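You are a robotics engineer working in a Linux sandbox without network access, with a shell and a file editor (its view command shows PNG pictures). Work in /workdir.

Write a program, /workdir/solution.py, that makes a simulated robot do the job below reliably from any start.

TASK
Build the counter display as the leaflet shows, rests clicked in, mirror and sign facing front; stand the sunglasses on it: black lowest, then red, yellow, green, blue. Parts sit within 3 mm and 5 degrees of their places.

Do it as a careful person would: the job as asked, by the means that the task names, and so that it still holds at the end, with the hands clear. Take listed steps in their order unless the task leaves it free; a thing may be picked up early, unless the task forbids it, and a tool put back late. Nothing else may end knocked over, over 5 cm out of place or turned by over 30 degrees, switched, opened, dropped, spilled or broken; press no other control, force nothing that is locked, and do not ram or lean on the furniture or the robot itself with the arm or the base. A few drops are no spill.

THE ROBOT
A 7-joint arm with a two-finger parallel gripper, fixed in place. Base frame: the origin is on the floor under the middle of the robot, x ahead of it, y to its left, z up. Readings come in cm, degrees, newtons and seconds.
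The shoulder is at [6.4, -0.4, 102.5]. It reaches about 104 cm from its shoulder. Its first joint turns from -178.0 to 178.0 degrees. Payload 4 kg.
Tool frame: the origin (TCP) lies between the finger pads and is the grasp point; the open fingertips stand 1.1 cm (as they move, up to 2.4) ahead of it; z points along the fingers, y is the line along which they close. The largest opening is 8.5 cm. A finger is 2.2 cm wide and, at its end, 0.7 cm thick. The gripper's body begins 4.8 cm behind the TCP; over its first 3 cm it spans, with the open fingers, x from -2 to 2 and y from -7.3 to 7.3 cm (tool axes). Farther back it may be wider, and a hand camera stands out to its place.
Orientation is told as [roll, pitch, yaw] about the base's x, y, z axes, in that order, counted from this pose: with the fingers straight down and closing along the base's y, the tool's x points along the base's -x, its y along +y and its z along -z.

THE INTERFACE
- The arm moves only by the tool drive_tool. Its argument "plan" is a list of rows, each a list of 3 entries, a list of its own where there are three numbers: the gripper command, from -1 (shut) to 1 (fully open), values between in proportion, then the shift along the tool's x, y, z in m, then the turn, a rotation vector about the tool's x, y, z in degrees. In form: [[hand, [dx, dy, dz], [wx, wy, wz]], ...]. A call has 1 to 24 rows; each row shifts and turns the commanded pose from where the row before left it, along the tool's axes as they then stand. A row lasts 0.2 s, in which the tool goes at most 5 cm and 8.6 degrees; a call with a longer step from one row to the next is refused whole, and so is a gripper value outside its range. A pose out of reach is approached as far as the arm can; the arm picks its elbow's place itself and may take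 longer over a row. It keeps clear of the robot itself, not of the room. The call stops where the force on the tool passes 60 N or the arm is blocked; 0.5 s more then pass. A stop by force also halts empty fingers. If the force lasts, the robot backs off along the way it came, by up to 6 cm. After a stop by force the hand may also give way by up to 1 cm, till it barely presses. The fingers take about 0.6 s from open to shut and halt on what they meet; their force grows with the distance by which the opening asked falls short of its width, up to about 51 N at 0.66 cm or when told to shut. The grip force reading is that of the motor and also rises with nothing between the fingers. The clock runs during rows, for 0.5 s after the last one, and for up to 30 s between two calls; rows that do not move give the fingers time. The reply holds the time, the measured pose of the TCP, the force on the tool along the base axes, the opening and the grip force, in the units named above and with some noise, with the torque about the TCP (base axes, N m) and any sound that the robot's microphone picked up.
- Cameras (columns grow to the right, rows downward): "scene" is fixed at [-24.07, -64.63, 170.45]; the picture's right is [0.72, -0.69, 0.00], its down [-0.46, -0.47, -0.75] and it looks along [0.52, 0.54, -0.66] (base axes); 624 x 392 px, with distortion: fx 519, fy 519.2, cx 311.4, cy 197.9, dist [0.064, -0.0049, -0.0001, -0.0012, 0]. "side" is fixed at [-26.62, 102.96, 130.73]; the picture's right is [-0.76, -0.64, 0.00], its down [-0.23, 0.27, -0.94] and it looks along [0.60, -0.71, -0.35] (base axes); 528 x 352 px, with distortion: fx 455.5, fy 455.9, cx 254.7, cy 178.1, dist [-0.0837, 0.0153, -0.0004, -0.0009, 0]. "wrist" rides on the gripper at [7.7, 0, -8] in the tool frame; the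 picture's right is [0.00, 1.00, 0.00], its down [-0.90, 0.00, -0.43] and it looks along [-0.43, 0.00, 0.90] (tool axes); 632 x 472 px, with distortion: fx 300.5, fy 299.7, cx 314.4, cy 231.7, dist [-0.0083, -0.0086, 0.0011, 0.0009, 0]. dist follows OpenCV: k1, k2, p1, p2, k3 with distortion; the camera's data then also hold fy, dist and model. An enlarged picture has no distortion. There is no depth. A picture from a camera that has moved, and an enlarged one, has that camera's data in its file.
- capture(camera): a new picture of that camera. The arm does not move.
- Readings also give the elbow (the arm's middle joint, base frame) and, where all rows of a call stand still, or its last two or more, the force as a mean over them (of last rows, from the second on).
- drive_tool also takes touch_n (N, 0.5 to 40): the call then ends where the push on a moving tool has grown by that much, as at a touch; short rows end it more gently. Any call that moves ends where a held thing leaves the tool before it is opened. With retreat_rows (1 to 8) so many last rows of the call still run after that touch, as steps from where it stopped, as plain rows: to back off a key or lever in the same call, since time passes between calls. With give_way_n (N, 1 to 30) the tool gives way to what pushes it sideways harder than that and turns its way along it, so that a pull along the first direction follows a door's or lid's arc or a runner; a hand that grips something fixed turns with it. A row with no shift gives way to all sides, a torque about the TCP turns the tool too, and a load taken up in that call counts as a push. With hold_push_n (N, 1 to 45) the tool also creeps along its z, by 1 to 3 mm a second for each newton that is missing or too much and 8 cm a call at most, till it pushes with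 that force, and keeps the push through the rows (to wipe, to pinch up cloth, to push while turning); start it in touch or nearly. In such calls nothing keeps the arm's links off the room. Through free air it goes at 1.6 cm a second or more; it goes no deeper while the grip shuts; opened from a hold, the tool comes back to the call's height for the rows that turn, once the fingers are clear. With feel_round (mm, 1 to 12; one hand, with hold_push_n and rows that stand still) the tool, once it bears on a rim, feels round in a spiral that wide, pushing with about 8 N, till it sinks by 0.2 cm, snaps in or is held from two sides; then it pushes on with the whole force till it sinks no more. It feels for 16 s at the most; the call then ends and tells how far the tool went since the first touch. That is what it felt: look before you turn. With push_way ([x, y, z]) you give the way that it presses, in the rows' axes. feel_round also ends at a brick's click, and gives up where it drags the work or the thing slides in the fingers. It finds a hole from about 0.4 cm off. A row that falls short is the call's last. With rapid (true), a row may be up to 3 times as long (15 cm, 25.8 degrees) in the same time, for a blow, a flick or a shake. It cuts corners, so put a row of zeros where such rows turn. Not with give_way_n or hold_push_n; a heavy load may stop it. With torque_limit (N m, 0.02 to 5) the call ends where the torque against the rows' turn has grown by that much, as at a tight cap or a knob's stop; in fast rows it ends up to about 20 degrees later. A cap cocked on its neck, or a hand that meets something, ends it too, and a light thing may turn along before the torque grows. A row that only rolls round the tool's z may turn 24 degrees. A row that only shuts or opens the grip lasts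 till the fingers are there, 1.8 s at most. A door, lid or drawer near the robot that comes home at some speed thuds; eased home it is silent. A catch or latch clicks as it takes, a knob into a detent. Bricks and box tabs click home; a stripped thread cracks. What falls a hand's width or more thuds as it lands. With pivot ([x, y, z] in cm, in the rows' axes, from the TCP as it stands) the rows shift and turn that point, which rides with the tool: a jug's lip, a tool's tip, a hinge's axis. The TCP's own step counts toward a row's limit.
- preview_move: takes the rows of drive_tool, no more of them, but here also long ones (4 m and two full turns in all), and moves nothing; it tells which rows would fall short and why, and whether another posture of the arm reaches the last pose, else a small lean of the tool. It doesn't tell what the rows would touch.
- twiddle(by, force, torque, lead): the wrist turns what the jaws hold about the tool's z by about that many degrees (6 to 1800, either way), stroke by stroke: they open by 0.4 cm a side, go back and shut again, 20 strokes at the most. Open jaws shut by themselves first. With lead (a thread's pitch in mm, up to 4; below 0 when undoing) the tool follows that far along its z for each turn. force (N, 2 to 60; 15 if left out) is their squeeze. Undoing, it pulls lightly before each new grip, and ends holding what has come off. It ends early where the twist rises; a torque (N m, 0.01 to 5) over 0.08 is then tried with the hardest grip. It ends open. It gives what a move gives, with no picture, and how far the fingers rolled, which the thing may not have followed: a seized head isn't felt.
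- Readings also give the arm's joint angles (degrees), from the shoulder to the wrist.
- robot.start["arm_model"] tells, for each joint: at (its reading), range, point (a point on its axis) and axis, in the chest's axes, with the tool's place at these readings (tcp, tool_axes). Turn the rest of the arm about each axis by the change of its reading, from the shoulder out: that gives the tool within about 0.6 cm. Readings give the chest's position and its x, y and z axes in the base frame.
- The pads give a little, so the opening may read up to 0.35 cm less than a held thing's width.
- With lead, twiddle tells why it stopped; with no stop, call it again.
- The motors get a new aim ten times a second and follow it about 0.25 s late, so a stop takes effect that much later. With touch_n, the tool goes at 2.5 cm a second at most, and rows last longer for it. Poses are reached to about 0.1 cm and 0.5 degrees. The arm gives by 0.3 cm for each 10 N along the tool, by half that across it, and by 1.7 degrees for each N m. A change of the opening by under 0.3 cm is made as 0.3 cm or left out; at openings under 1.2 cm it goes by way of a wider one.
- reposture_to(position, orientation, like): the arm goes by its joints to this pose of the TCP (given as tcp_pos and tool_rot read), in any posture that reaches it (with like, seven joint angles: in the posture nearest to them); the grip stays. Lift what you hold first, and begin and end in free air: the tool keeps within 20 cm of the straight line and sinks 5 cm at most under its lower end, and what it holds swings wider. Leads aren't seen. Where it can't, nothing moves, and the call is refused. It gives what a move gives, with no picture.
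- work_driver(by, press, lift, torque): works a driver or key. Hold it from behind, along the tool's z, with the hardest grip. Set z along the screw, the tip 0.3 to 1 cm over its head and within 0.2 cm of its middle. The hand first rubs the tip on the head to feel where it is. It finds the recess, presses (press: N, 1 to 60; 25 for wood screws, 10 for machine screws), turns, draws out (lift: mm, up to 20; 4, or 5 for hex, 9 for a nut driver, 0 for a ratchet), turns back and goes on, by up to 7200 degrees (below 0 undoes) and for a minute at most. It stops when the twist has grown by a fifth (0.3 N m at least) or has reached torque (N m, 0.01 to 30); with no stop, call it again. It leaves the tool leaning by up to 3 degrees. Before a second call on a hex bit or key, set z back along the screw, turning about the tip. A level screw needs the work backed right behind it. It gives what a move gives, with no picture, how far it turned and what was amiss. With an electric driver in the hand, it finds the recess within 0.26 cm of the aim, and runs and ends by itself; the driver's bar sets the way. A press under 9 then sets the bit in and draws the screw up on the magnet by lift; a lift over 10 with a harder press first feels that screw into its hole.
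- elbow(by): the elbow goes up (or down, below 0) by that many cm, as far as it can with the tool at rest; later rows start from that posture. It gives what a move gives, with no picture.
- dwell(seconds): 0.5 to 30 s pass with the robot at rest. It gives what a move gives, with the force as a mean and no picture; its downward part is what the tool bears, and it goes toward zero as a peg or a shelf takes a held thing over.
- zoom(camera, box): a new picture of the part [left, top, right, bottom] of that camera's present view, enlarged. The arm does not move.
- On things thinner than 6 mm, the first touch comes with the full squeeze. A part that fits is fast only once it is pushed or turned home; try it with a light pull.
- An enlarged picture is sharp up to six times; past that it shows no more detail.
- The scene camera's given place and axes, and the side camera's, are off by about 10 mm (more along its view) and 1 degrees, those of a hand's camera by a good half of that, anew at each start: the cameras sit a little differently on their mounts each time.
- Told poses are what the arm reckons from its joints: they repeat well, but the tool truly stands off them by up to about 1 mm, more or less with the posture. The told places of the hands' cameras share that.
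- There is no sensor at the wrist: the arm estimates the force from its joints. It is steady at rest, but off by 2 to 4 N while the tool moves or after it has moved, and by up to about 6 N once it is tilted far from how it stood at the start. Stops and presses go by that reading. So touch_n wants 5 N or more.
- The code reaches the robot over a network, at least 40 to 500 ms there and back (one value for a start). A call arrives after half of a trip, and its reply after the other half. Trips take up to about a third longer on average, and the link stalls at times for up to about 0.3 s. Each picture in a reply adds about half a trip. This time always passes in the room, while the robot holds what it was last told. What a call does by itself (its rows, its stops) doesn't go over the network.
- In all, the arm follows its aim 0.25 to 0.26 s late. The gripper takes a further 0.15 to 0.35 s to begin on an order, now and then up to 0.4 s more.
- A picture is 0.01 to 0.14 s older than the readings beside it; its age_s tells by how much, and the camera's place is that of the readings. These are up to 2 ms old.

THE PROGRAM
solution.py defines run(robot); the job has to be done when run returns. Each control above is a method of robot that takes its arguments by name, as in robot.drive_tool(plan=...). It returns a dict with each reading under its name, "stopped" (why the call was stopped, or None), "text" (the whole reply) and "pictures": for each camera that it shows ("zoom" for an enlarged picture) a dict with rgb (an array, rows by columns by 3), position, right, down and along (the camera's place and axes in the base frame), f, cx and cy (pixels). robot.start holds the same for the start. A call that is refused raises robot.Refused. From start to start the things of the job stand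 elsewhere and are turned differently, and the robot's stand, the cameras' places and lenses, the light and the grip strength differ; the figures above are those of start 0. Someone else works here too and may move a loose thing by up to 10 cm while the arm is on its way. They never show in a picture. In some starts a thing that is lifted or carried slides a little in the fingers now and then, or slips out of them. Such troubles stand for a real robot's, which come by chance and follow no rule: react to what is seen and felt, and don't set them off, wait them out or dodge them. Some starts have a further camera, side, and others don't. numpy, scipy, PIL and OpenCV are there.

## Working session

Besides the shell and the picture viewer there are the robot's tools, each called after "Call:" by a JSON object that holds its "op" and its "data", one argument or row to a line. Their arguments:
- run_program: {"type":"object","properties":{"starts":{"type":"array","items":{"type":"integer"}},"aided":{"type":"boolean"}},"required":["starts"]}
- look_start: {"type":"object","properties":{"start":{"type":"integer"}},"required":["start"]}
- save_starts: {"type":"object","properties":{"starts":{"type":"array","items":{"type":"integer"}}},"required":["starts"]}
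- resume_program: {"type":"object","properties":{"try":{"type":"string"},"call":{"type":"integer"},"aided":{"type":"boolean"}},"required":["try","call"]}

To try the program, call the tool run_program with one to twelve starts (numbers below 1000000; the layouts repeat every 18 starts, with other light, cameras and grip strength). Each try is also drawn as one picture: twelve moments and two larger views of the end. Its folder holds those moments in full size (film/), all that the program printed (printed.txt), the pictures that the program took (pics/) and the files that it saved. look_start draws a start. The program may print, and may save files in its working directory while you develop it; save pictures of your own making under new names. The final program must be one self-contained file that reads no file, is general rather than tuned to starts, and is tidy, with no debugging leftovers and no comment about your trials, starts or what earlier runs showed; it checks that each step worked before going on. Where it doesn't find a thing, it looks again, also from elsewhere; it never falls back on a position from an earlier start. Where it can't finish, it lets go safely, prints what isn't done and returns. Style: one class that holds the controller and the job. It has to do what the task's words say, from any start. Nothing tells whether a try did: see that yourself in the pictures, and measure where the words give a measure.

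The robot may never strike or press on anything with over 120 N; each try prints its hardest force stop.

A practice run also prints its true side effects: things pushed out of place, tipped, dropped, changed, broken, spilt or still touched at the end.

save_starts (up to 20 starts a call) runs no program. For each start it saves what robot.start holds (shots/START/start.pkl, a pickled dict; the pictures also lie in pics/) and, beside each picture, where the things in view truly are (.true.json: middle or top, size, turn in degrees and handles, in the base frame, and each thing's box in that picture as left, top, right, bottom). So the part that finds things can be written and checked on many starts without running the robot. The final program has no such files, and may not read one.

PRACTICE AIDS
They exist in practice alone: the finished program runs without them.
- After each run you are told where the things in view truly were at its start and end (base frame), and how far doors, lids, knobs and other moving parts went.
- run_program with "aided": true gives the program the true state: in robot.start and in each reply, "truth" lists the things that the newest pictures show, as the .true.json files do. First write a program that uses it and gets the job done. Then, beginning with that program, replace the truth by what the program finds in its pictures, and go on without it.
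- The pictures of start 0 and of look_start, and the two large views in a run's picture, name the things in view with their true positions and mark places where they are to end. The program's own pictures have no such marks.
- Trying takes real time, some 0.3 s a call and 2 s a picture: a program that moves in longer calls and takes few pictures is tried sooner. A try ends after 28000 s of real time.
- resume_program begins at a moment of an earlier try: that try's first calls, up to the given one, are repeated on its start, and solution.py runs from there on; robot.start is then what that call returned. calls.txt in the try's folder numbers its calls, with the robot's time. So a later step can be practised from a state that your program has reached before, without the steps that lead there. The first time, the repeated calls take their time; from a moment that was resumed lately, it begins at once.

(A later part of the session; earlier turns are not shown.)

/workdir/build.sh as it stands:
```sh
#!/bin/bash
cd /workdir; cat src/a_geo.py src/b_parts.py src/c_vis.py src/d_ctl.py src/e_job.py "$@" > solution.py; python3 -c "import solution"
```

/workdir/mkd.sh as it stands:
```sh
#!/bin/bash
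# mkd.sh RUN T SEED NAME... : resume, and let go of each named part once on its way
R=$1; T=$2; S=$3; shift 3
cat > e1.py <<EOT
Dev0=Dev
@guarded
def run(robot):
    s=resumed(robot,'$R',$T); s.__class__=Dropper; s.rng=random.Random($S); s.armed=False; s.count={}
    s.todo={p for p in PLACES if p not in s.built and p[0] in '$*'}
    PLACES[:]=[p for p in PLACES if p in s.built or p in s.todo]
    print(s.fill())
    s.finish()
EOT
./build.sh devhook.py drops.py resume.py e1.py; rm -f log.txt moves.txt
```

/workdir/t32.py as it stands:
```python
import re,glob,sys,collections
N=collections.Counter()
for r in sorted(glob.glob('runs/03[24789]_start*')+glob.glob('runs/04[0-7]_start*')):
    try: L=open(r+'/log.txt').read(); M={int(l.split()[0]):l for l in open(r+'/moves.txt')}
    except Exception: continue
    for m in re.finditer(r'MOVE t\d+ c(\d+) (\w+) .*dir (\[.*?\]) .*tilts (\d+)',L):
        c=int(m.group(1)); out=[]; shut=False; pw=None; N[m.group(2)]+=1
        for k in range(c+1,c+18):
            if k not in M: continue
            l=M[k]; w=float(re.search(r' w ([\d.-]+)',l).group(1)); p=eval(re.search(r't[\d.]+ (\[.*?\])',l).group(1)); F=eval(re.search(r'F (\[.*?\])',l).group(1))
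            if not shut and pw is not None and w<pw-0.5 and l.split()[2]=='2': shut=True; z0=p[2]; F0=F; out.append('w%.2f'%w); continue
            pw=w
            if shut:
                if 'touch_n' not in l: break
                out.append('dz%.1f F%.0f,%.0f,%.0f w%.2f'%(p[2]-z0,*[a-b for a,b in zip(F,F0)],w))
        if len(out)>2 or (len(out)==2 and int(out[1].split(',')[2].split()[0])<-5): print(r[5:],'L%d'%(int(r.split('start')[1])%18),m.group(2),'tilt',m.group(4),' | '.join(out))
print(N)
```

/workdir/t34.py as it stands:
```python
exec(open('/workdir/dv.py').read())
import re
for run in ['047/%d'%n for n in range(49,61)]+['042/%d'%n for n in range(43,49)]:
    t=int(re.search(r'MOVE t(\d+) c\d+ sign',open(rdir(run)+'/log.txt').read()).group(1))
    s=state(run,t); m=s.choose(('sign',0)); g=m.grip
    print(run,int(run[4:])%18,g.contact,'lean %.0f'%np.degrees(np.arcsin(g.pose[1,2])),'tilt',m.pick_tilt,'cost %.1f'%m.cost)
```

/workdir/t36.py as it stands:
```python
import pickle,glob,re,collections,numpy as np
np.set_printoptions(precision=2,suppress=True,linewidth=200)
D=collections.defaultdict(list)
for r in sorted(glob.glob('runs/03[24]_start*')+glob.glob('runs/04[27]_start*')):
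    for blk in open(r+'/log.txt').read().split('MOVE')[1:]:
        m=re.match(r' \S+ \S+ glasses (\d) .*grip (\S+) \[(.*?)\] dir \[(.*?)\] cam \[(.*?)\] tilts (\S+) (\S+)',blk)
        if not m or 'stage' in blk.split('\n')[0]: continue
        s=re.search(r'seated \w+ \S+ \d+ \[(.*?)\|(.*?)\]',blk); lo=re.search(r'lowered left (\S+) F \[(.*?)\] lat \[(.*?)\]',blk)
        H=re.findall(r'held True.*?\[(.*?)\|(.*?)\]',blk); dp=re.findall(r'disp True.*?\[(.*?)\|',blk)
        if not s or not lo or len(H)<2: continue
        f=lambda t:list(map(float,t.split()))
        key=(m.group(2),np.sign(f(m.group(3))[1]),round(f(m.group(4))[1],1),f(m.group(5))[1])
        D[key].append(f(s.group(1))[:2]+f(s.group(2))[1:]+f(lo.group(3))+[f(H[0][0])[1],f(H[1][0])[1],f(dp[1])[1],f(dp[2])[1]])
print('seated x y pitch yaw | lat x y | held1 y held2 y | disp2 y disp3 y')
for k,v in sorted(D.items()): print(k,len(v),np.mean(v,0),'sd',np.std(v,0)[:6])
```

Call:
{"op": "run_program", "data": {
  "starts": [61,62,63,64,65,67,68,69,71,75,77,78]
}}

```text
start 61: the program ran to its end; ended at 866 s after 559 calls; force stops 0; side effects: none; picture: runs/053_start61/film.png
truly, at the start (base frame, cm): stepped side middle [45.1, 31.2, 84.3], turned -90.0 degrees; stepped side middle [45.1, 3.8, 84.3], turned -90.0 degrees; display shelf middle [29.5, 47.7, 75.6], turned 89.0 degrees; black display sunglasses middle [48.1, -7.7, 77.3], turned -90.0 degrees; display shelf middle [35.8, 45.5, 75.6], turned -90.0 degrees; red display sunglasses middle [30.1, -7.7, 77.3], turned -90.0 degrees; display shelf middle [41.8, 45.5, 75.6], turned -90.0 degrees; yellow display sunglasses middle [54.1, -7.7, 77.3], turned -90.0 degrees; display shelf middle [49.0, 47.6, 75.6],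 turned -93.0 degrees; green display sunglasses middle [36.1, -7.7, 77.3], turned -90.0 degrees; display shelf middle [54.9, 46.0, 75.6], turned -89.0 degrees; blue display sunglasses middle [42.1, -7.7, 77.3], turned -90.0 degrees; display mirror middle [59.8, -11.0, 80.5], turned -90.0 degrees; name sign middle [59.8, 45.5, 76.7], turned -90.0 degrees; nose rest middle [30.3, -20.5, 77.6], turned -90.0 degrees; nose rest middle [36.3, -20.5, 77.6], turned -90.0 degrees
truly, at the end (base frame, cm): stepped side middle [46.0, 25.8, 84.7], turned -90.0 degrees; stepped side middle [46.1, 9.4, 84.7], turned -90.0 degrees; display shelf middle [54.7, 17.7, 90.0], turned -90.0 degrees; black display sunglasses middle [34.9, 17.5, 81.4], turned -91.0 degrees; display shelf middle [40.3, 17.6, 81.6], turned -90.0 degrees; red display sunglasses middle [39.8, 17.5, 84.2], turned -89.0 degrees; display shelf middle [35.4, 17.6, 78.8], turned -90.0 degrees; yellow display sunglasses middle [44.6, 17.6, 87.0], turned -89.0 degrees; display shelf middle [45.1, 17.6, 84.4], turned -90.0 degrees; green display sunglasses middle [49.4, 17.6, 89.8], turned -89.0 degrees; display shelf middle [49.9, 17.7, 87.2], turned -90.0 degrees; blue display sunglasses middle [54.2, 17.7, 92.6], turned -89.0 degrees; display mirror middle [58.0, 17.7, 95.8], turned -90.0 degrees; name sign middle [32.0, 17.5, 77.1], turned -90.0 degrees; nose rest middle [35.3, 17.6, 80.8], turned -90.0 degrees; nose rest middle [40.2, 17.6, 83.6], turned -90.0 degrees
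notes unseated sign 0 False t860 real 1531

start 62: the program ran to its end; ended at 903 s after 575 calls; force stops 0; side effects: none; picture: runs/053_start62/film.png
truly, at the start (base frame, cm): stepped side middle [60.1, 21.2, 84.3], turned -90.0 degrees; stepped side middle [60.1, -6.2, 84.3], turned -90.0 degrees; display shelf middle [41.9, 34.1, 75.3], turned -89.0 degrees; black display sunglasses middle [63.1, -17.7, 77.3], turned -90.0 degrees; display shelf middle [49.6, 32.8, 75.6], turned 79.0 degrees; red display sunglasses middle [45.1, -17.7, 77.3], turned -90.0 degrees; display shelf middle [56.8, 35.5, 75.6], turned -90.0 degrees; yellow display sunglasses middle [69.1, -17.7, 77.3], turned -90.0 degrees; display shelf middle [62.8, 35.5, 75.6], turned -90.0 degrees; green display sunglasses middle [51.1, -17.7, 77.3], turned -90.0 degrees; display shelf middle [68.8, 35.5, 75.6], turned -90.0 degrees; blue display sunglasses middle [57.1, -17.7, 77.3], turned -90.0 degrees; display mirror middle [74.8, -21.0, 80.5], turned -90.0 degrees; name sign middle [74.8, 35.5, 76.7], turned -90.0 degrees; nose rest middle [45.3, -30.5, 77.6], turned -90.0 degrees; nose rest middle [51.3, -30.5, 77.6], turned -90.0 degrees
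truly, at the end (base frame, cm): stepped side middle [61.2, 15.7, 84.7], turned -90.0 degrees; stepped side middle [61.2, -0.7, 84.7], turned -90.0 degrees; display shelf middle [69.8, 7.5, 90.0], turned -90.0 degrees; black display sunglasses middle [50.2, 7.4, 81.4], turned -90.0 degrees; display shelf middle [50.6, 7.5, 78.8], turned -90.0 degrees; red display sunglasses middle [55.0, 7.5, 84.2], turned -90.0 degrees; display shelf middle [55.4, 7.5, 81.6], turned -90.0 degrees; yellow display sunglasses middle [59.8, 7.5, 87.0], turned -89.0 degrees; display shelf middle [60.2, 7.5, 84.4], turned -90.0 degrees; green display sunglasses middle [64.6, 7.4, 89.8], turned -89.0 degrees; display shelf middle [65.0, 7.5, 87.2], turned -90.0 degrees; blue display sunglasses middle [69.3, 7.5, 92.6], turned -91.0 degrees; display mirror middle [73.2, 7.5, 95.8], turned -90.0 degrees; name sign middle [47.1, 7.5, 77.1], turned -90.0 degrees; nose rest middle [50.5, 7.5, 80.8], turned -90.0 degrees; nose rest middle [55.3, 7.5, 83.6], turned -90.0 degrees
notes unseated sign 0 False t896 real 1576

start 63: the program ran to its end; ended at 1055 s after 627 calls; force stops 0; side effects: none; picture: runs/053_start63/film.png
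truly, at the start (base frame, cm): stepped side middle [60.1, 26.2, 84.3], turned -90.0 degrees; stepped side middle [60.1, -1.2, 84.3], turned -90.0 degrees; display shelf middle [44.8, 40.5, 75.6], turned -90.0 degrees; black display sunglasses middle [63.1, -12.7, 77.3], turned -90.0 degrees; display shelf middle [50.8, 40.5, 75.6], turned -90.0 degrees; red display sunglasses middle [45.1, -12.7, 77.3], turned -90.0 degrees; display shelf middle [56.0, 38.1, 75.6], turned -87.0 degrees; yellow display sunglasses middle [69.1, -12.7, 77.3], turned -90.0 degrees; display shelf middle [62.8, 40.5, 75.6], turned -90.0 degrees; green display sunglasses middle [51.1, -12.7, 77.3], turned -90.0 degrees; display shelf middle [68.8, 40.5, 75.6], turned -90.0 degrees; blue display sunglasses middle [57.1, -12.7, 77.3], turned -90.0 degrees; display mirror middle [74.8, -16.0, 80.5], turned -90.0 degrees; name sign middle [74.8, 40.5, 76.7], turned -90.0 degrees; nose rest middle [45.3, -25.5, 77.6], turned -90.0 degrees; nose rest middle [51.3, -25.5, 77.6], turned -90.0 degrees
truly, at the end (base frame, cm): stepped side middle [61.2, 20.8, 84.7], turned -90.0 degrees; stepped side middle [61.2, 4.4, 84.7], turned -90.0 degrees; display shelf middle [50.6, 12.6, 78.8], turned -90.0 degrees; black display sunglasses middle [50.2, 12.4, 81.4], turned -90.0 degrees; display shelf middle [69.8, 12.6, 90.0], turned -90.0 degrees; red display sunglasses middle [54.9, 12.5, 84.2], turned -90.0 degrees; display shelf middle [65.0, 12.6, 87.2], turned -90.0 degrees; yellow display sunglasses middle [59.8, 12.5, 87.0], turned -90.0 degrees; display shelf middle [55.4, 12.5, 81.6], turned -90.0 degrees; green display sunglasses middle [64.6, 12.4, 89.8], turned -90.0 degrees; display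 shelf middle [60.2, 12.6, 84.4], turned -90.0 degrees; blue display sunglasses middle [69.4, 12.6, 92.6], turned -89.0 degrees; display mirror middle [73.2, 12.5, 95.8], turned -90.0 degrees; name sign middle [47.1, 12.5, 77.1], turned -90.0 degrees; nose rest middle [50.5, 12.6, 80.8], turned -90.0 degrees; nose rest middle [55.3, 12.5, 83.6], turned -90.0 degrees
notes SLIP side t110 real 1729

start 64: the program ran to its end; ended at 862 s after 533 calls; force stops 0; side effects: none; picture: runs/053_start64/film.png
truly, at the start (base frame, cm): stepped side middle [55.1, 26.2, 84.3], turned -90.0 degrees; stepped side middle [55.1, -1.2, 84.3], turned -90.0 degrees; display shelf middle [38.7, 34.7, 75.6], turned 86.0 degrees; black display sunglasses middle [58.1, -12.7, 77.3], turned -90.0 degrees; display shelf middle [45.8, 40.5, 75.6], turned -90.0 degrees; red display sunglasses middle [40.1, -12.7, 77.3], turned -90.0 degrees; display shelf middle [51.8, 40.5, 75.6], turned -90.0 degrees; yellow display sunglasses middle [64.1, -12.7, 77.3], turned -90.0 degrees; display shelf middle [57.8, 40.5, 75.6], turned -90.0 degrees; green display sunglasses middle [46.1, -12.7, 77.3], turned -90.0 degrees; display shelf middle [63.8, 40.5, 75.6], turned -90.0 degrees; blue display sunglasses middle [52.1, -12.7, 77.3], turned -90.0 degrees; display mirror middle [69.8, -16.0, 80.5], turned -90.0 degrees; name sign middle [69.8, 40.5, 76.7], turned -90.0 degrees; nose rest middle [40.3, -25.5, 77.6], turned -90.0 degrees; nose rest middle [46.3, -25.5, 77.6], turned -90.0 degrees
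truly, at the end (base frame, cm): stepped side middle [56.2, 20.7, 84.7], turned -90.0 degrees; stepped side middle [56.2, 4.3, 84.7], turned -90.0 degrees; display shelf middle [60.0, 12.5, 87.2], turned -90.0 degrees; black display sunglasses middle [45.2, 12.5, 81.4], turned -90.0 degrees; display shelf middle [45.6, 12.5, 78.8], turned -90.0 degrees; red display sunglasses middle [49.9, 12.5, 84.2], turned -90.0 degrees; display shelf middle [50.4, 12.5, 81.6], turned -90.0 degrees; yellow display sunglasses middle [54.7, 12.4, 87.0], turned -90.0 degrees; display shelf middle [64.8, 12.5, 90.0], turned -90.0 degrees; green display sunglasses middle [59.6, 12.4, 89.8], turned -89.0 degrees; display shelf middle [55.2, 12.6, 84.4], turned -90.0 degrees; blue display sunglasses middle [64.4, 12.6, 92.6], turned -89.0 degrees; display mirror middle [68.2, 12.5, 95.8], turned -90.0 degrees; name sign middle [42.1, 12.5, 77.1], turned -90.0 degrees; nose rest middle [45.5, 12.5, 80.8], turned -90.0 degrees; nose rest middle [50.3, 12.5, 83.6], turned -90.0 degrees
notes unseated sign 0 False t855 real 1511

start 65: the program ran to its end; ended at 947 s after 554 calls; force stops 0; side effects: none; picture: runs/053_start65/film.png
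truly, at the start (base frame, cm): stepped side middle [50.1, 16.2, 84.3], turned -90.0 degrees; stepped side middle [50.1, -11.2, 84.3], turned -90.0 degrees; display shelf middle [34.8, 30.5, 75.6], turned -90.0 degrees; black display sunglasses middle [53.1, -22.7, 77.3], turned -90.0 degrees; display shelf middle [40.8, 30.5, 75.6], turned -90.0 degrees; red display sunglasses middle [35.1, -22.7, 77.3], turned -90.0 degrees; display shelf middle [46.8, 30.5, 75.6], turned -90.0 degrees; yellow display sunglasses middle [59.1, -22.7, 77.3], turned -90.0 degrees; display shelf middle [52.8, 30.5, 75.6], turned -90.0 degrees; green display sunglasses middle [41.1, -22.7, 77.3], turned -90.0 degrees; display shelf middle [58.2, 36.5, 75.6], turned 91.0 degrees; blue display sunglasses middle [47.1, -22.7, 77.3], turned -90.0 degrees; display mirror middle [64.8, -26.0, 80.5], turned -90.0 degrees; name sign middle [64.8, 30.5, 76.7], turned -90.0 degrees; nose rest middle [37.5, -37.4, 75.9], turned -71.0 degrees; nose rest middle [41.3, -35.5, 77.6], turned -90.0 degrees
truly, at the end (base frame, cm): stepped side middle [51.1, 10.8, 84.7], turned -90.0 degrees; stepped side middle [51.0, -5.6, 84.7], turned -90.0 degrees; display shelf middle [50.1, 2.6, 84.4], turned -90.0 degrees; black display sunglasses middle [40.0, 2.6, 81.4], turned -90.0 degrees; display shelf middle [54.9, 2.6, 87.2], turned -90.0 degrees; red display sunglasses middle [44.8, 2.6, 84.2], turned -90.0 degrees; display shelf middle [40.5, 2.7, 78.8], turned -90.0 degrees; yellow display sunglasses middle [49.7, 2.5, 87.0], turned -90.0 degrees; display shelf middle [59.6, 2.6, 90.0], turned -90.0 degrees; green display sunglasses middle [54.5, 2.6, 89.8], turned -89.0 degrees; display shelf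 middle [45.2, 2.7, 81.6], turned -90.0 degrees; blue display sunglasses middle [59.2, 2.6, 92.6], turned -89.0 degrees; display mirror middle [63.0, 2.5, 95.8], turned -90.0 degrees; name sign middle [37.0, 2.7, 77.1], turned -90.0 degrees; nose rest middle [59.5, 2.6, 92.0], turned -90.0 degrees; nose rest middle [54.8, 2.6, 89.2], turned -90.0 degrees
notes  real 1652

start 67: the program ran to its end; ended at 672 s after 284 calls; force stops 0; side effects: none; picture: runs/053_start67/film.png
truly, at the start (base frame, cm): stepped side middle [65.1, 21.2, 84.3], turned -90.0 degrees; stepped side middle [65.1, -6.2, 84.3], turned -90.0 degrees; display shelf middle [49.8, 35.5, 75.6], turned -90.0 degrees; black display sunglasses middle [68.1, -17.7, 77.3], turned -90.0 degrees; display shelf middle [55.8, 35.5, 75.6], turned -90.0 degrees; red display sunglasses middle [50.1, -17.7, 77.3], turned -90.0 degrees; display shelf middle [60.9, 32.3, 75.6], turned -87.0 degrees; yellow display sunglasses middle [74.1, -17.7, 77.3], turned -90.0 degrees; display shelf middle [67.8, 35.5, 75.6], turned -90.0 degrees; green display sunglasses middle [56.1, -17.7, 77.3], turned -90.0 degrees; display shelf middle [73.8, 35.5, 75.6], turned -90.0 degrees; blue display sunglasses middle [62.1, -17.7, 77.3], turned -90.0 degrees; display mirror middle [79.8, -21.0, 80.5], turned -90.0 degrees; name sign middle [79.8, 35.5, 76.7], turned -90.0 degrees; nose rest middle [50.3, -30.5, 77.6], turned -90.0 degrees; nose rest middle [56.3, -30.5, 77.6], turned -90.0 degrees
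truly, at the end (base frame, cm): stepped side middle [66.1, 15.7, 84.7], turned -90.0 degrees; stepped side middle [66.2, -0.7, 84.7], turned -90.0 degrees; display shelf middle [55.5, 7.5, 78.8], turned -90.0 degrees; black display sunglasses middle [68.2, -17.7, 77.3], turned -90.0 degrees; display shelf middle [55.8, 35.6, 75.6], turned -90.0 degrees; red display sunglasses middle [50.2, -17.7, 77.3], turned -90.0 degrees; display shelf middle [69.9, 7.5, 87.2], turned -90.0 degrees; yellow display sunglasses middle [74.2, -17.7, 77.3], turned -90.0 degrees; display shelf middle [60.3, 7.5, 81.6], turned -90.0 degrees; green display sunglasses middle [56.2, -17.7, 77.3], turned -90.0 degrees; display shelf middle [65.2, 7.5, 84.4], turned -90.0 degrees; blue display sunglasses middle [62.2, -17.7, 77.3], turned -90.0 degrees; display mirror middle [79.8, -21.0, 80.5], turned -90.0 degrees; name sign middle [79.8, 35.5, 76.7], turned -90.0 degrees; nose rest middle [50.3, -30.5, 77.6], turned -90.0 degrees; nose rest middle [56.3, -30.5, 77.6], turned -90.0 degrees
Not done: shelf 5, rest 1, rest 2, rest 3, rest 4, rest 5, sign 1, mirror 1, glasses 1, glasses 2, glasses 3, glasses 4, glasses 5
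notes nopick shelf t353 | nopick shelf t400 | nopick shelf t429 | nopick shelf t460 | nopick shelf t490 | nopick shelf t505 | nopick shelf t530 | nopick shelf t548 | nopick shelf t582 | nopick shelf t594 | nopick shelf t623 | nopick shelf t654 real 1127

start 68: the program ran to its end; ended at 927 s after 612 calls; force stops 0; side effects: none; picture: runs/053_start68/film.png
truly, at the start (base frame, cm): stepped side middle [50.1, 26.2, 84.3], turned -90.0 degrees; stepped side middle [50.1, -1.2, 84.3], turned -90.0 degrees; display shelf middle [34.8, 40.5, 75.6], turned -90.0 degrees; black display sunglasses middle [53.1, -12.7, 77.3], turned -90.0 degrees; display shelf middle [40.8, 40.5, 75.6], turned -90.0 degrees; red display sunglasses middle [35.1, -12.7, 77.3], turned -90.0 degrees; display shelf middle [46.8, 40.5, 75.6], turned -90.0 degrees; yellow display sunglasses middle [59.1, -12.7, 77.3], turned -90.0 degrees; display shelf middle [52.8, 40.5, 75.6], turned -90.0 degrees; green display sunglasses middle [41.1, -12.7, 77.3], turned -90.0 degrees; display shelf middle [58.8, 40.5, 75.6], turned -90.0 degrees; blue display sunglasses middle [47.1, -12.7, 77.3], turned -90.0 degrees; display mirror middle [64.8, -16.0, 80.5], turned -90.0 degrees; name sign middle [64.8, 40.5, 76.7], turned -90.0 degrees; nose rest middle [37.1, -23.5, 75.9], turned 20.0 degrees; nose rest middle [41.3, -25.5, 77.6], turned -90.0 degrees
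truly, at the end (base frame, cm): stepped side middle [51.1, 20.8, 84.7], turned -90.0 degrees; stepped side middle [51.1, 4.4, 84.7], turned -90.0 degrees; display shelf middle [54.9, 12.6, 87.2], turned -90.0 degrees; black display sunglasses middle [40.2, 12.6, 81.4], turned -89.0 degrees; display shelf middle [45.4, 12.7, 81.6], turned -90.0 degrees; red display sunglasses middle [44.9, 12.6, 84.2], turned -90.0 degrees; display shelf middle [40.5, 12.7, 78.8], turned -90.0 degrees; yellow display sunglasses middle [49.7, 12.5, 87.0], turned -91.0 degrees; display shelf middle [50.2, 12.6, 84.4], turned -90.0 degrees; green display sunglasses middle [54.4, 12.6, 89.8], turned -89.0 degrees; display shelf middle [59.7, 12.6, 90.0], turned -90.0 degrees; blue display sunglasses middle [59.3, 12.5, 92.6], turned -89.0 degrees; display mirror middle [63.1, 12.6, 95.8], turned -90.0 degrees; name sign middle [37.0, 12.7, 77.1], turned -90.0 degrees; nose rest middle [59.6, 12.6, 92.0], turned -90.0 degrees; nose rest middle [40.4, 12.7, 80.8], turned -90.0 degrees
notes nopick shelf t188 real 1633

start 69: the program ran to its end; ended at 896 s after 611 calls; force stops 0; side effects: none; picture: runs/053_start69/film.png
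truly, at the start (base frame, cm): stepped side middle [55.1, 26.2, 84.3], turned -90.0 degrees; stepped side middle [55.1, -1.2, 84.3], turned -90.0 degrees; display shelf middle [39.8, 40.5, 75.6], turned -90.0 degrees; black display sunglasses middle [58.1, -12.7, 77.3], turned -90.0 degrees; display shelf middle [45.8, 40.5, 75.6], turned -90.0 degrees; red display sunglasses middle [40.1, -12.7, 77.3], turned -90.0 degrees; display shelf middle [51.8, 40.5, 75.6], turned -90.0 degrees; yellow display sunglasses middle [64.1, -12.7, 77.3], turned -90.0 degrees; display shelf middle [57.8, 40.5, 75.6], turned -90.0 degrees; green display sunglasses middle [46.1, -12.7, 77.3], turned -90.0 degrees; display shelf middle [63.8, 40.5, 75.6], turned -90.0 degrees; blue display sunglasses middle [52.1, -12.7, 77.3], turned -90.0 degrees; display mirror middle [69.8, -16.0, 80.5], turned -90.0 degrees; name sign middle [69.8, 40.5, 76.7], turned -90.0 degrees; nose rest middle [40.3, -25.5, 77.6], turned -90.0 degrees; nose rest middle [45.1, -23.2, 75.9], turned -49.0 degrees
truly, at the end (base frame, cm): stepped side middle [56.1, 20.8, 84.7], turned -90.0 degrees; stepped side middle [56.1, 4.3, 84.7], turned -90.0 degrees; display shelf middle [64.8, 12.5, 90.0], turned -90.0 degrees; black display sunglasses middle [45.2, 12.5, 81.4], turned -90.0 degrees; display shelf middle [55.2, 12.5, 84.4], turned -90.0 degrees; red display sunglasses middle [49.9, 12.5, 84.2], turned -89.0 degrees; display shelf middle [45.6, 12.6, 78.8], turned -90.0 degrees; yellow display sunglasses middle [54.8, 12.5, 87.0], turned -90.0 degrees; display shelf middle [50.4, 12.5, 81.6], turned -90.0 degrees; green display sunglasses middle [59.6, 12.6, 89.8], turned -89.0 degrees; display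 shelf middle [60.0, 12.6, 87.2], turned -90.0 degrees; blue display sunglasses middle [64.4, 12.6, 92.6], turned -89.0 degrees; display mirror middle [68.2, 12.6, 95.8], turned -90.0 degrees; name sign middle [42.1, 12.5, 77.1], turned -90.0 degrees; nose rest middle [45.5, 12.6, 80.8], turned -90.0 degrees; nose rest middle [59.9, 12.6, 89.2], turned -90.0 degrees
notes nopick shelf t226 real 1467

start 71: the program ran to its end; ended at 933 s after 622 calls; force stops 0; side effects: none; picture: runs/053_start71/film.png
truly, at the start (base frame, cm): stepped side middle [60.1, 31.2, 84.3], turned -90.0 degrees; stepped side middle [60.1, 3.8, 84.3], turned -90.0 degrees; display shelf middle [44.8, 45.5, 75.6], turned -90.0 degrees; black display sunglasses middle [63.1, -7.7, 77.3], turned -90.0 degrees; display shelf middle [50.8, 45.5, 75.6], turned -90.0 degrees; red display sunglasses middle [45.1, -7.7, 77.3], turned -90.0 degrees; display shelf middle [56.8, 45.5, 75.6], turned -90.0 degrees; yellow display sunglasses middle [69.1, -7.7, 77.3], turned -90.0 degrees; display shelf middle [62.8, 45.5, 75.6], turned -90.0 degrees; green display sunglasses middle [51.1, -7.7, 77.3], turned -90.0 degrees; display shelf middle [68.8, 45.5, 75.6], turned -90.0 degrees; blue display sunglasses middle [57.1, -7.7, 77.3], turned -90.0 degrees; display mirror middle [74.8, -11.0, 80.5], turned -90.0 degrees; name sign middle [74.8, 45.5, 76.7], turned -90.0 degrees; nose rest middle [45.3, -20.5, 77.6], turned -90.0 degrees; nose rest middle [51.3, -20.5, 77.6], turned -90.0 degrees
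truly, at the end (base frame, cm): stepped side middle [61.2, 26.0, 84.7], turned -91.0 degrees; stepped side middle [61.1, 9.6, 84.7], turned -91.0 degrees; display shelf middle [50.6, 17.8, 78.8], turned -91.0 degrees; black display sunglasses middle [50.1, 17.8, 81.4], turned -91.0 degrees; display shelf middle [55.3, 17.8, 81.6], turned -90.0 degrees; red display sunglasses middle [55.0, 17.8, 84.2], turned -90.0 degrees; display shelf middle [60.2, 17.8, 84.4], turned -91.0 degrees; yellow display sunglasses middle [59.8, 17.7, 87.0], turned -91.0 degrees; display shelf middle [65.0, 17.7, 87.2], turned -90.0 degrees; green display sunglasses middle [64.5, 17.7, 89.8], turned -90.0 degrees; display shelf middle [69.7, 17.6, 90.0], turned -91.0 degrees; blue display sunglasses middle [69.3, 17.7, 92.6], turned -90.0 degrees; display mirror middle [73.2, 17.6, 95.8], turned -91.0 degrees; name sign middle [47.1, 17.9, 77.1], turned -91.0 degrees; nose rest middle [50.5, 17.8, 80.8], turned -89.0 degrees; nose rest middle [55.2, 17.8, 83.6], turned -90.0 degrees
notes  real 1723

start 75: the program ran to its end; ended at 814 s after 540 calls; force stops 0; side effects: none; picture: runs/053_start75/film.png
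truly, at the start (base frame, cm): stepped side middle [60.1, 31.2, 84.3], turned -90.0 degrees; stepped side middle [60.1, 3.8, 84.3], turned -90.0 degrees; display shelf middle [44.8, 45.5, 75.6], turned -90.0 degrees; black display sunglasses middle [63.1, -7.7, 77.3], turned -90.0 degrees; display shelf middle [50.8, 45.5, 75.6], turned -90.0 degrees; red display sunglasses middle [45.1, -7.7, 77.3], turned -90.0 degrees; display shelf middle [56.8, 45.5, 75.6], turned -90.0 degrees; yellow display sunglasses middle [69.1, -7.7, 77.3], turned -90.0 degrees; display shelf middle [62.8, 45.5, 75.6], turned -90.0 degrees; green display sunglasses middle [51.1, -7.7, 77.3], turned -90.0 degrees; display shelf middle [68.8, 45.5, 75.6], turned -90.0 degrees; blue display sunglasses middle [57.1, -7.7, 77.3], turned -90.0 degrees; display mirror middle [74.8, -11.0, 80.5], turned -90.0 degrees; name sign middle [74.8, 45.5, 76.7], turned -90.0 degrees; nose rest middle [45.3, -20.5, 77.6], turned -90.0 degrees; nose rest middle [51.3, -20.5, 77.6], turned -90.0 degrees
truly, at the end (base frame, cm): stepped side middle [61.2, 25.7, 84.7], turned -90.0 degrees; stepped side middle [61.2, 9.3, 84.7], turned -90.0 degrees; display shelf middle [55.4, 17.6, 81.6], turned -90.0 degrees; black display sunglasses middle [50.2, 17.4, 81.4], turned -90.0 degrees; display shelf middle [50.6, 17.5, 78.8], turned -90.0 degrees; red display sunglasses middle [55.0, 17.6, 84.2], turned -90.0 degrees; display shelf middle [60.2, 17.5, 84.4], turned -90.0 degrees; yellow display sunglasses middle [59.8, 17.5, 87.0], turned -90.0 degrees; display shelf middle [65.0, 17.5, 87.2], turned -90.0 degrees; green display sunglasses middle [64.6, 17.5, 89.8], turned -90.0 degrees; display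 shelf middle [69.8, 17.5, 90.0], turned -90.0 degrees; blue display sunglasses middle [69.4, 17.5, 92.6], turned -89.0 degrees; display mirror middle [73.2, 17.5, 95.8], turned -90.0 degrees; name sign middle [47.1, 17.5, 77.1], turned -90.0 degrees; nose rest middle [50.5, 17.5, 80.8], turned -90.0 degrees; nose rest middle [55.3, 17.6, 83.6], turned -90.0 degrees
notes  real 1454

start 77: the program ran to its end; ended at 900 s after 584 calls; force stops 0; side effects: none; picture: runs/053_start77/film.png
truly, at the start (base frame, cm): stepped side middle [60.1, 26.2, 84.3], turned -90.0 degrees; stepped side middle [60.1, -1.2, 84.3], turned -90.0 degrees; display shelf middle [44.8, 40.5, 75.6], turned -90.0 degrees; black display sunglasses middle [63.1, -12.7, 77.3], turned -90.0 degrees; display shelf middle [50.8, 40.5, 75.6], turned -90.0 degrees; red display sunglasses middle [45.1, -12.7, 77.3], turned -90.0 degrees; display shelf middle [56.8, 40.5, 75.6], turned -90.0 degrees; yellow display sunglasses middle [69.1, -12.7, 77.3], turned -90.0 degrees; display shelf middle [62.8, 40.5, 75.6], turned -90.0 degrees; green display sunglasses middle [51.1, -12.7, 77.3], turned -90.0 degrees; display shelf middle [68.8, 40.5, 75.6], turned -90.0 degrees; blue display sunglasses middle [57.1, -12.7, 77.3], turned -90.0 degrees; display mirror middle [74.8, -16.0, 80.5], turned -90.0 degrees; name sign middle [74.8, 40.5, 76.7], turned -90.0 degrees; nose rest middle [45.3, -25.5, 77.6], turned -90.0 degrees; nose rest middle [51.3, -25.5, 77.6], turned -90.0 degrees
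truly, at the end (base frame, cm): stepped side middle [61.3, 20.7, 84.7], turned -90.0 degrees; stepped side middle [61.2, 4.3, 84.7], turned -90.0 degrees; display shelf middle [50.7, 12.5, 78.8], turned -90.0 degrees; black display sunglasses middle [50.3, 12.5, 81.4], turned -90.0 degrees; display shelf middle [65.1, 12.4, 87.2], turned -90.0 degrees; red display sunglasses middle [55.1, 12.6, 84.2], turned -90.0 degrees; display shelf middle [60.3, 12.5, 84.4], turned -90.0 degrees; yellow display sunglasses middle [59.9, 12.5, 87.0], turned -90.0 degrees; display shelf middle [55.5, 12.5, 81.6], turned -90.0 degrees; green display sunglasses middle [64.7, 12.5, 89.8], turned -90.0 degrees; display shelf middle [69.8, 12.4, 90.0], turned -90.0 degrees; blue display sunglasses middle [69.4, 12.4, 92.6], turned -89.0 degrees; display mirror middle [73.3, 12.4, 95.8], turned -90.0 degrees; name sign middle [47.2, 12.6, 77.1], turned -90.0 degrees; nose rest middle [50.6, 12.5, 80.8], turned -90.0 degrees; nose rest middle [55.4, 12.5, 83.6], turned -90.0 degrees
notes  real 1645

start 78: the program ran to its end; ended at 812 s after 585 calls; force stops 0; side effects: none; picture: runs/053_start78/film.png
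truly, at the start (base frame, cm): stepped side middle [60.1, 36.2, 84.3], turned -90.0 degrees; stepped side middle [60.1, 8.8, 84.3], turned -90.0 degrees; display shelf middle [44.8, 50.5, 75.6], turned -90.0 degrees; black display sunglasses middle [63.1, -2.7, 77.3], turned -90.0 degrees; display shelf middle [50.8, 50.5, 75.6], turned -90.0 degrees; red display sunglasses middle [45.1, -2.7, 77.3], turned -90.0 degrees; display shelf middle [56.8, 50.5, 75.6], turned -90.0 degrees; yellow display sunglasses middle [69.1, -2.7, 77.3], turned -90.0 degrees; display shelf middle [62.8, 50.5, 75.6], turned -90.0 degrees; green display sunglasses middle [51.1, -2.7, 77.3], turned -90.0 degrees; display shelf middle [68.8, 50.5, 75.6], turned -90.0 degrees; blue display sunglasses middle [57.1, -2.7, 77.3], turned -90.0 degrees; display mirror middle [74.8, -6.0, 80.5], turned -90.0 degrees; name sign middle [74.8, 50.5, 76.7], turned -90.0 degrees; nose rest middle [45.3, -15.5, 77.6], turned -90.0 degrees; nose rest middle [51.3, -15.5, 77.6], turned -90.0 degrees
truly, at the end (base frame, cm): stepped side middle [61.4, 30.8, 84.7], turned -90.0 degrees; stepped side middle [61.4, 14.4, 84.7], turned -90.0 degrees; display shelf middle [55.6, 22.6, 81.6], turned -90.0 degrees; black display sunglasses middle [50.4, 22.5, 81.4], turned -90.0 degrees; display shelf middle [50.8, 22.7, 78.8], turned -90.0 degrees; red display sunglasses middle [55.2, 22.6, 84.2], turned -89.0 degrees; display shelf middle [60.4, 22.6, 84.4], turned -90.0 degrees; yellow display sunglasses middle [60.0, 22.6, 87.0], turned -90.0 degrees; display shelf middle [65.2, 22.6, 87.2], turned -90.0 degrees; green display sunglasses middle [64.8, 22.6, 89.8], turned -90.0 degrees; display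 shelf middle [70.0, 22.6, 90.0], turned -90.0 degrees; blue display sunglasses middle [69.5, 22.5, 92.6], turned -91.0 degrees; display mirror middle [73.4, 22.6, 95.8], turned -90.0 degrees; name sign middle [47.3, 22.6, 77.1], turned -90.0 degrees; nose rest middle [50.7, 22.7, 80.8], turned -90.0 degrees; nose rest middle [55.5, 22.6, 83.6], turned -90.0 degrees
notes SLIP shelf t250 | nopick mirror t581 | SLIP glasses t763 real 1468
```

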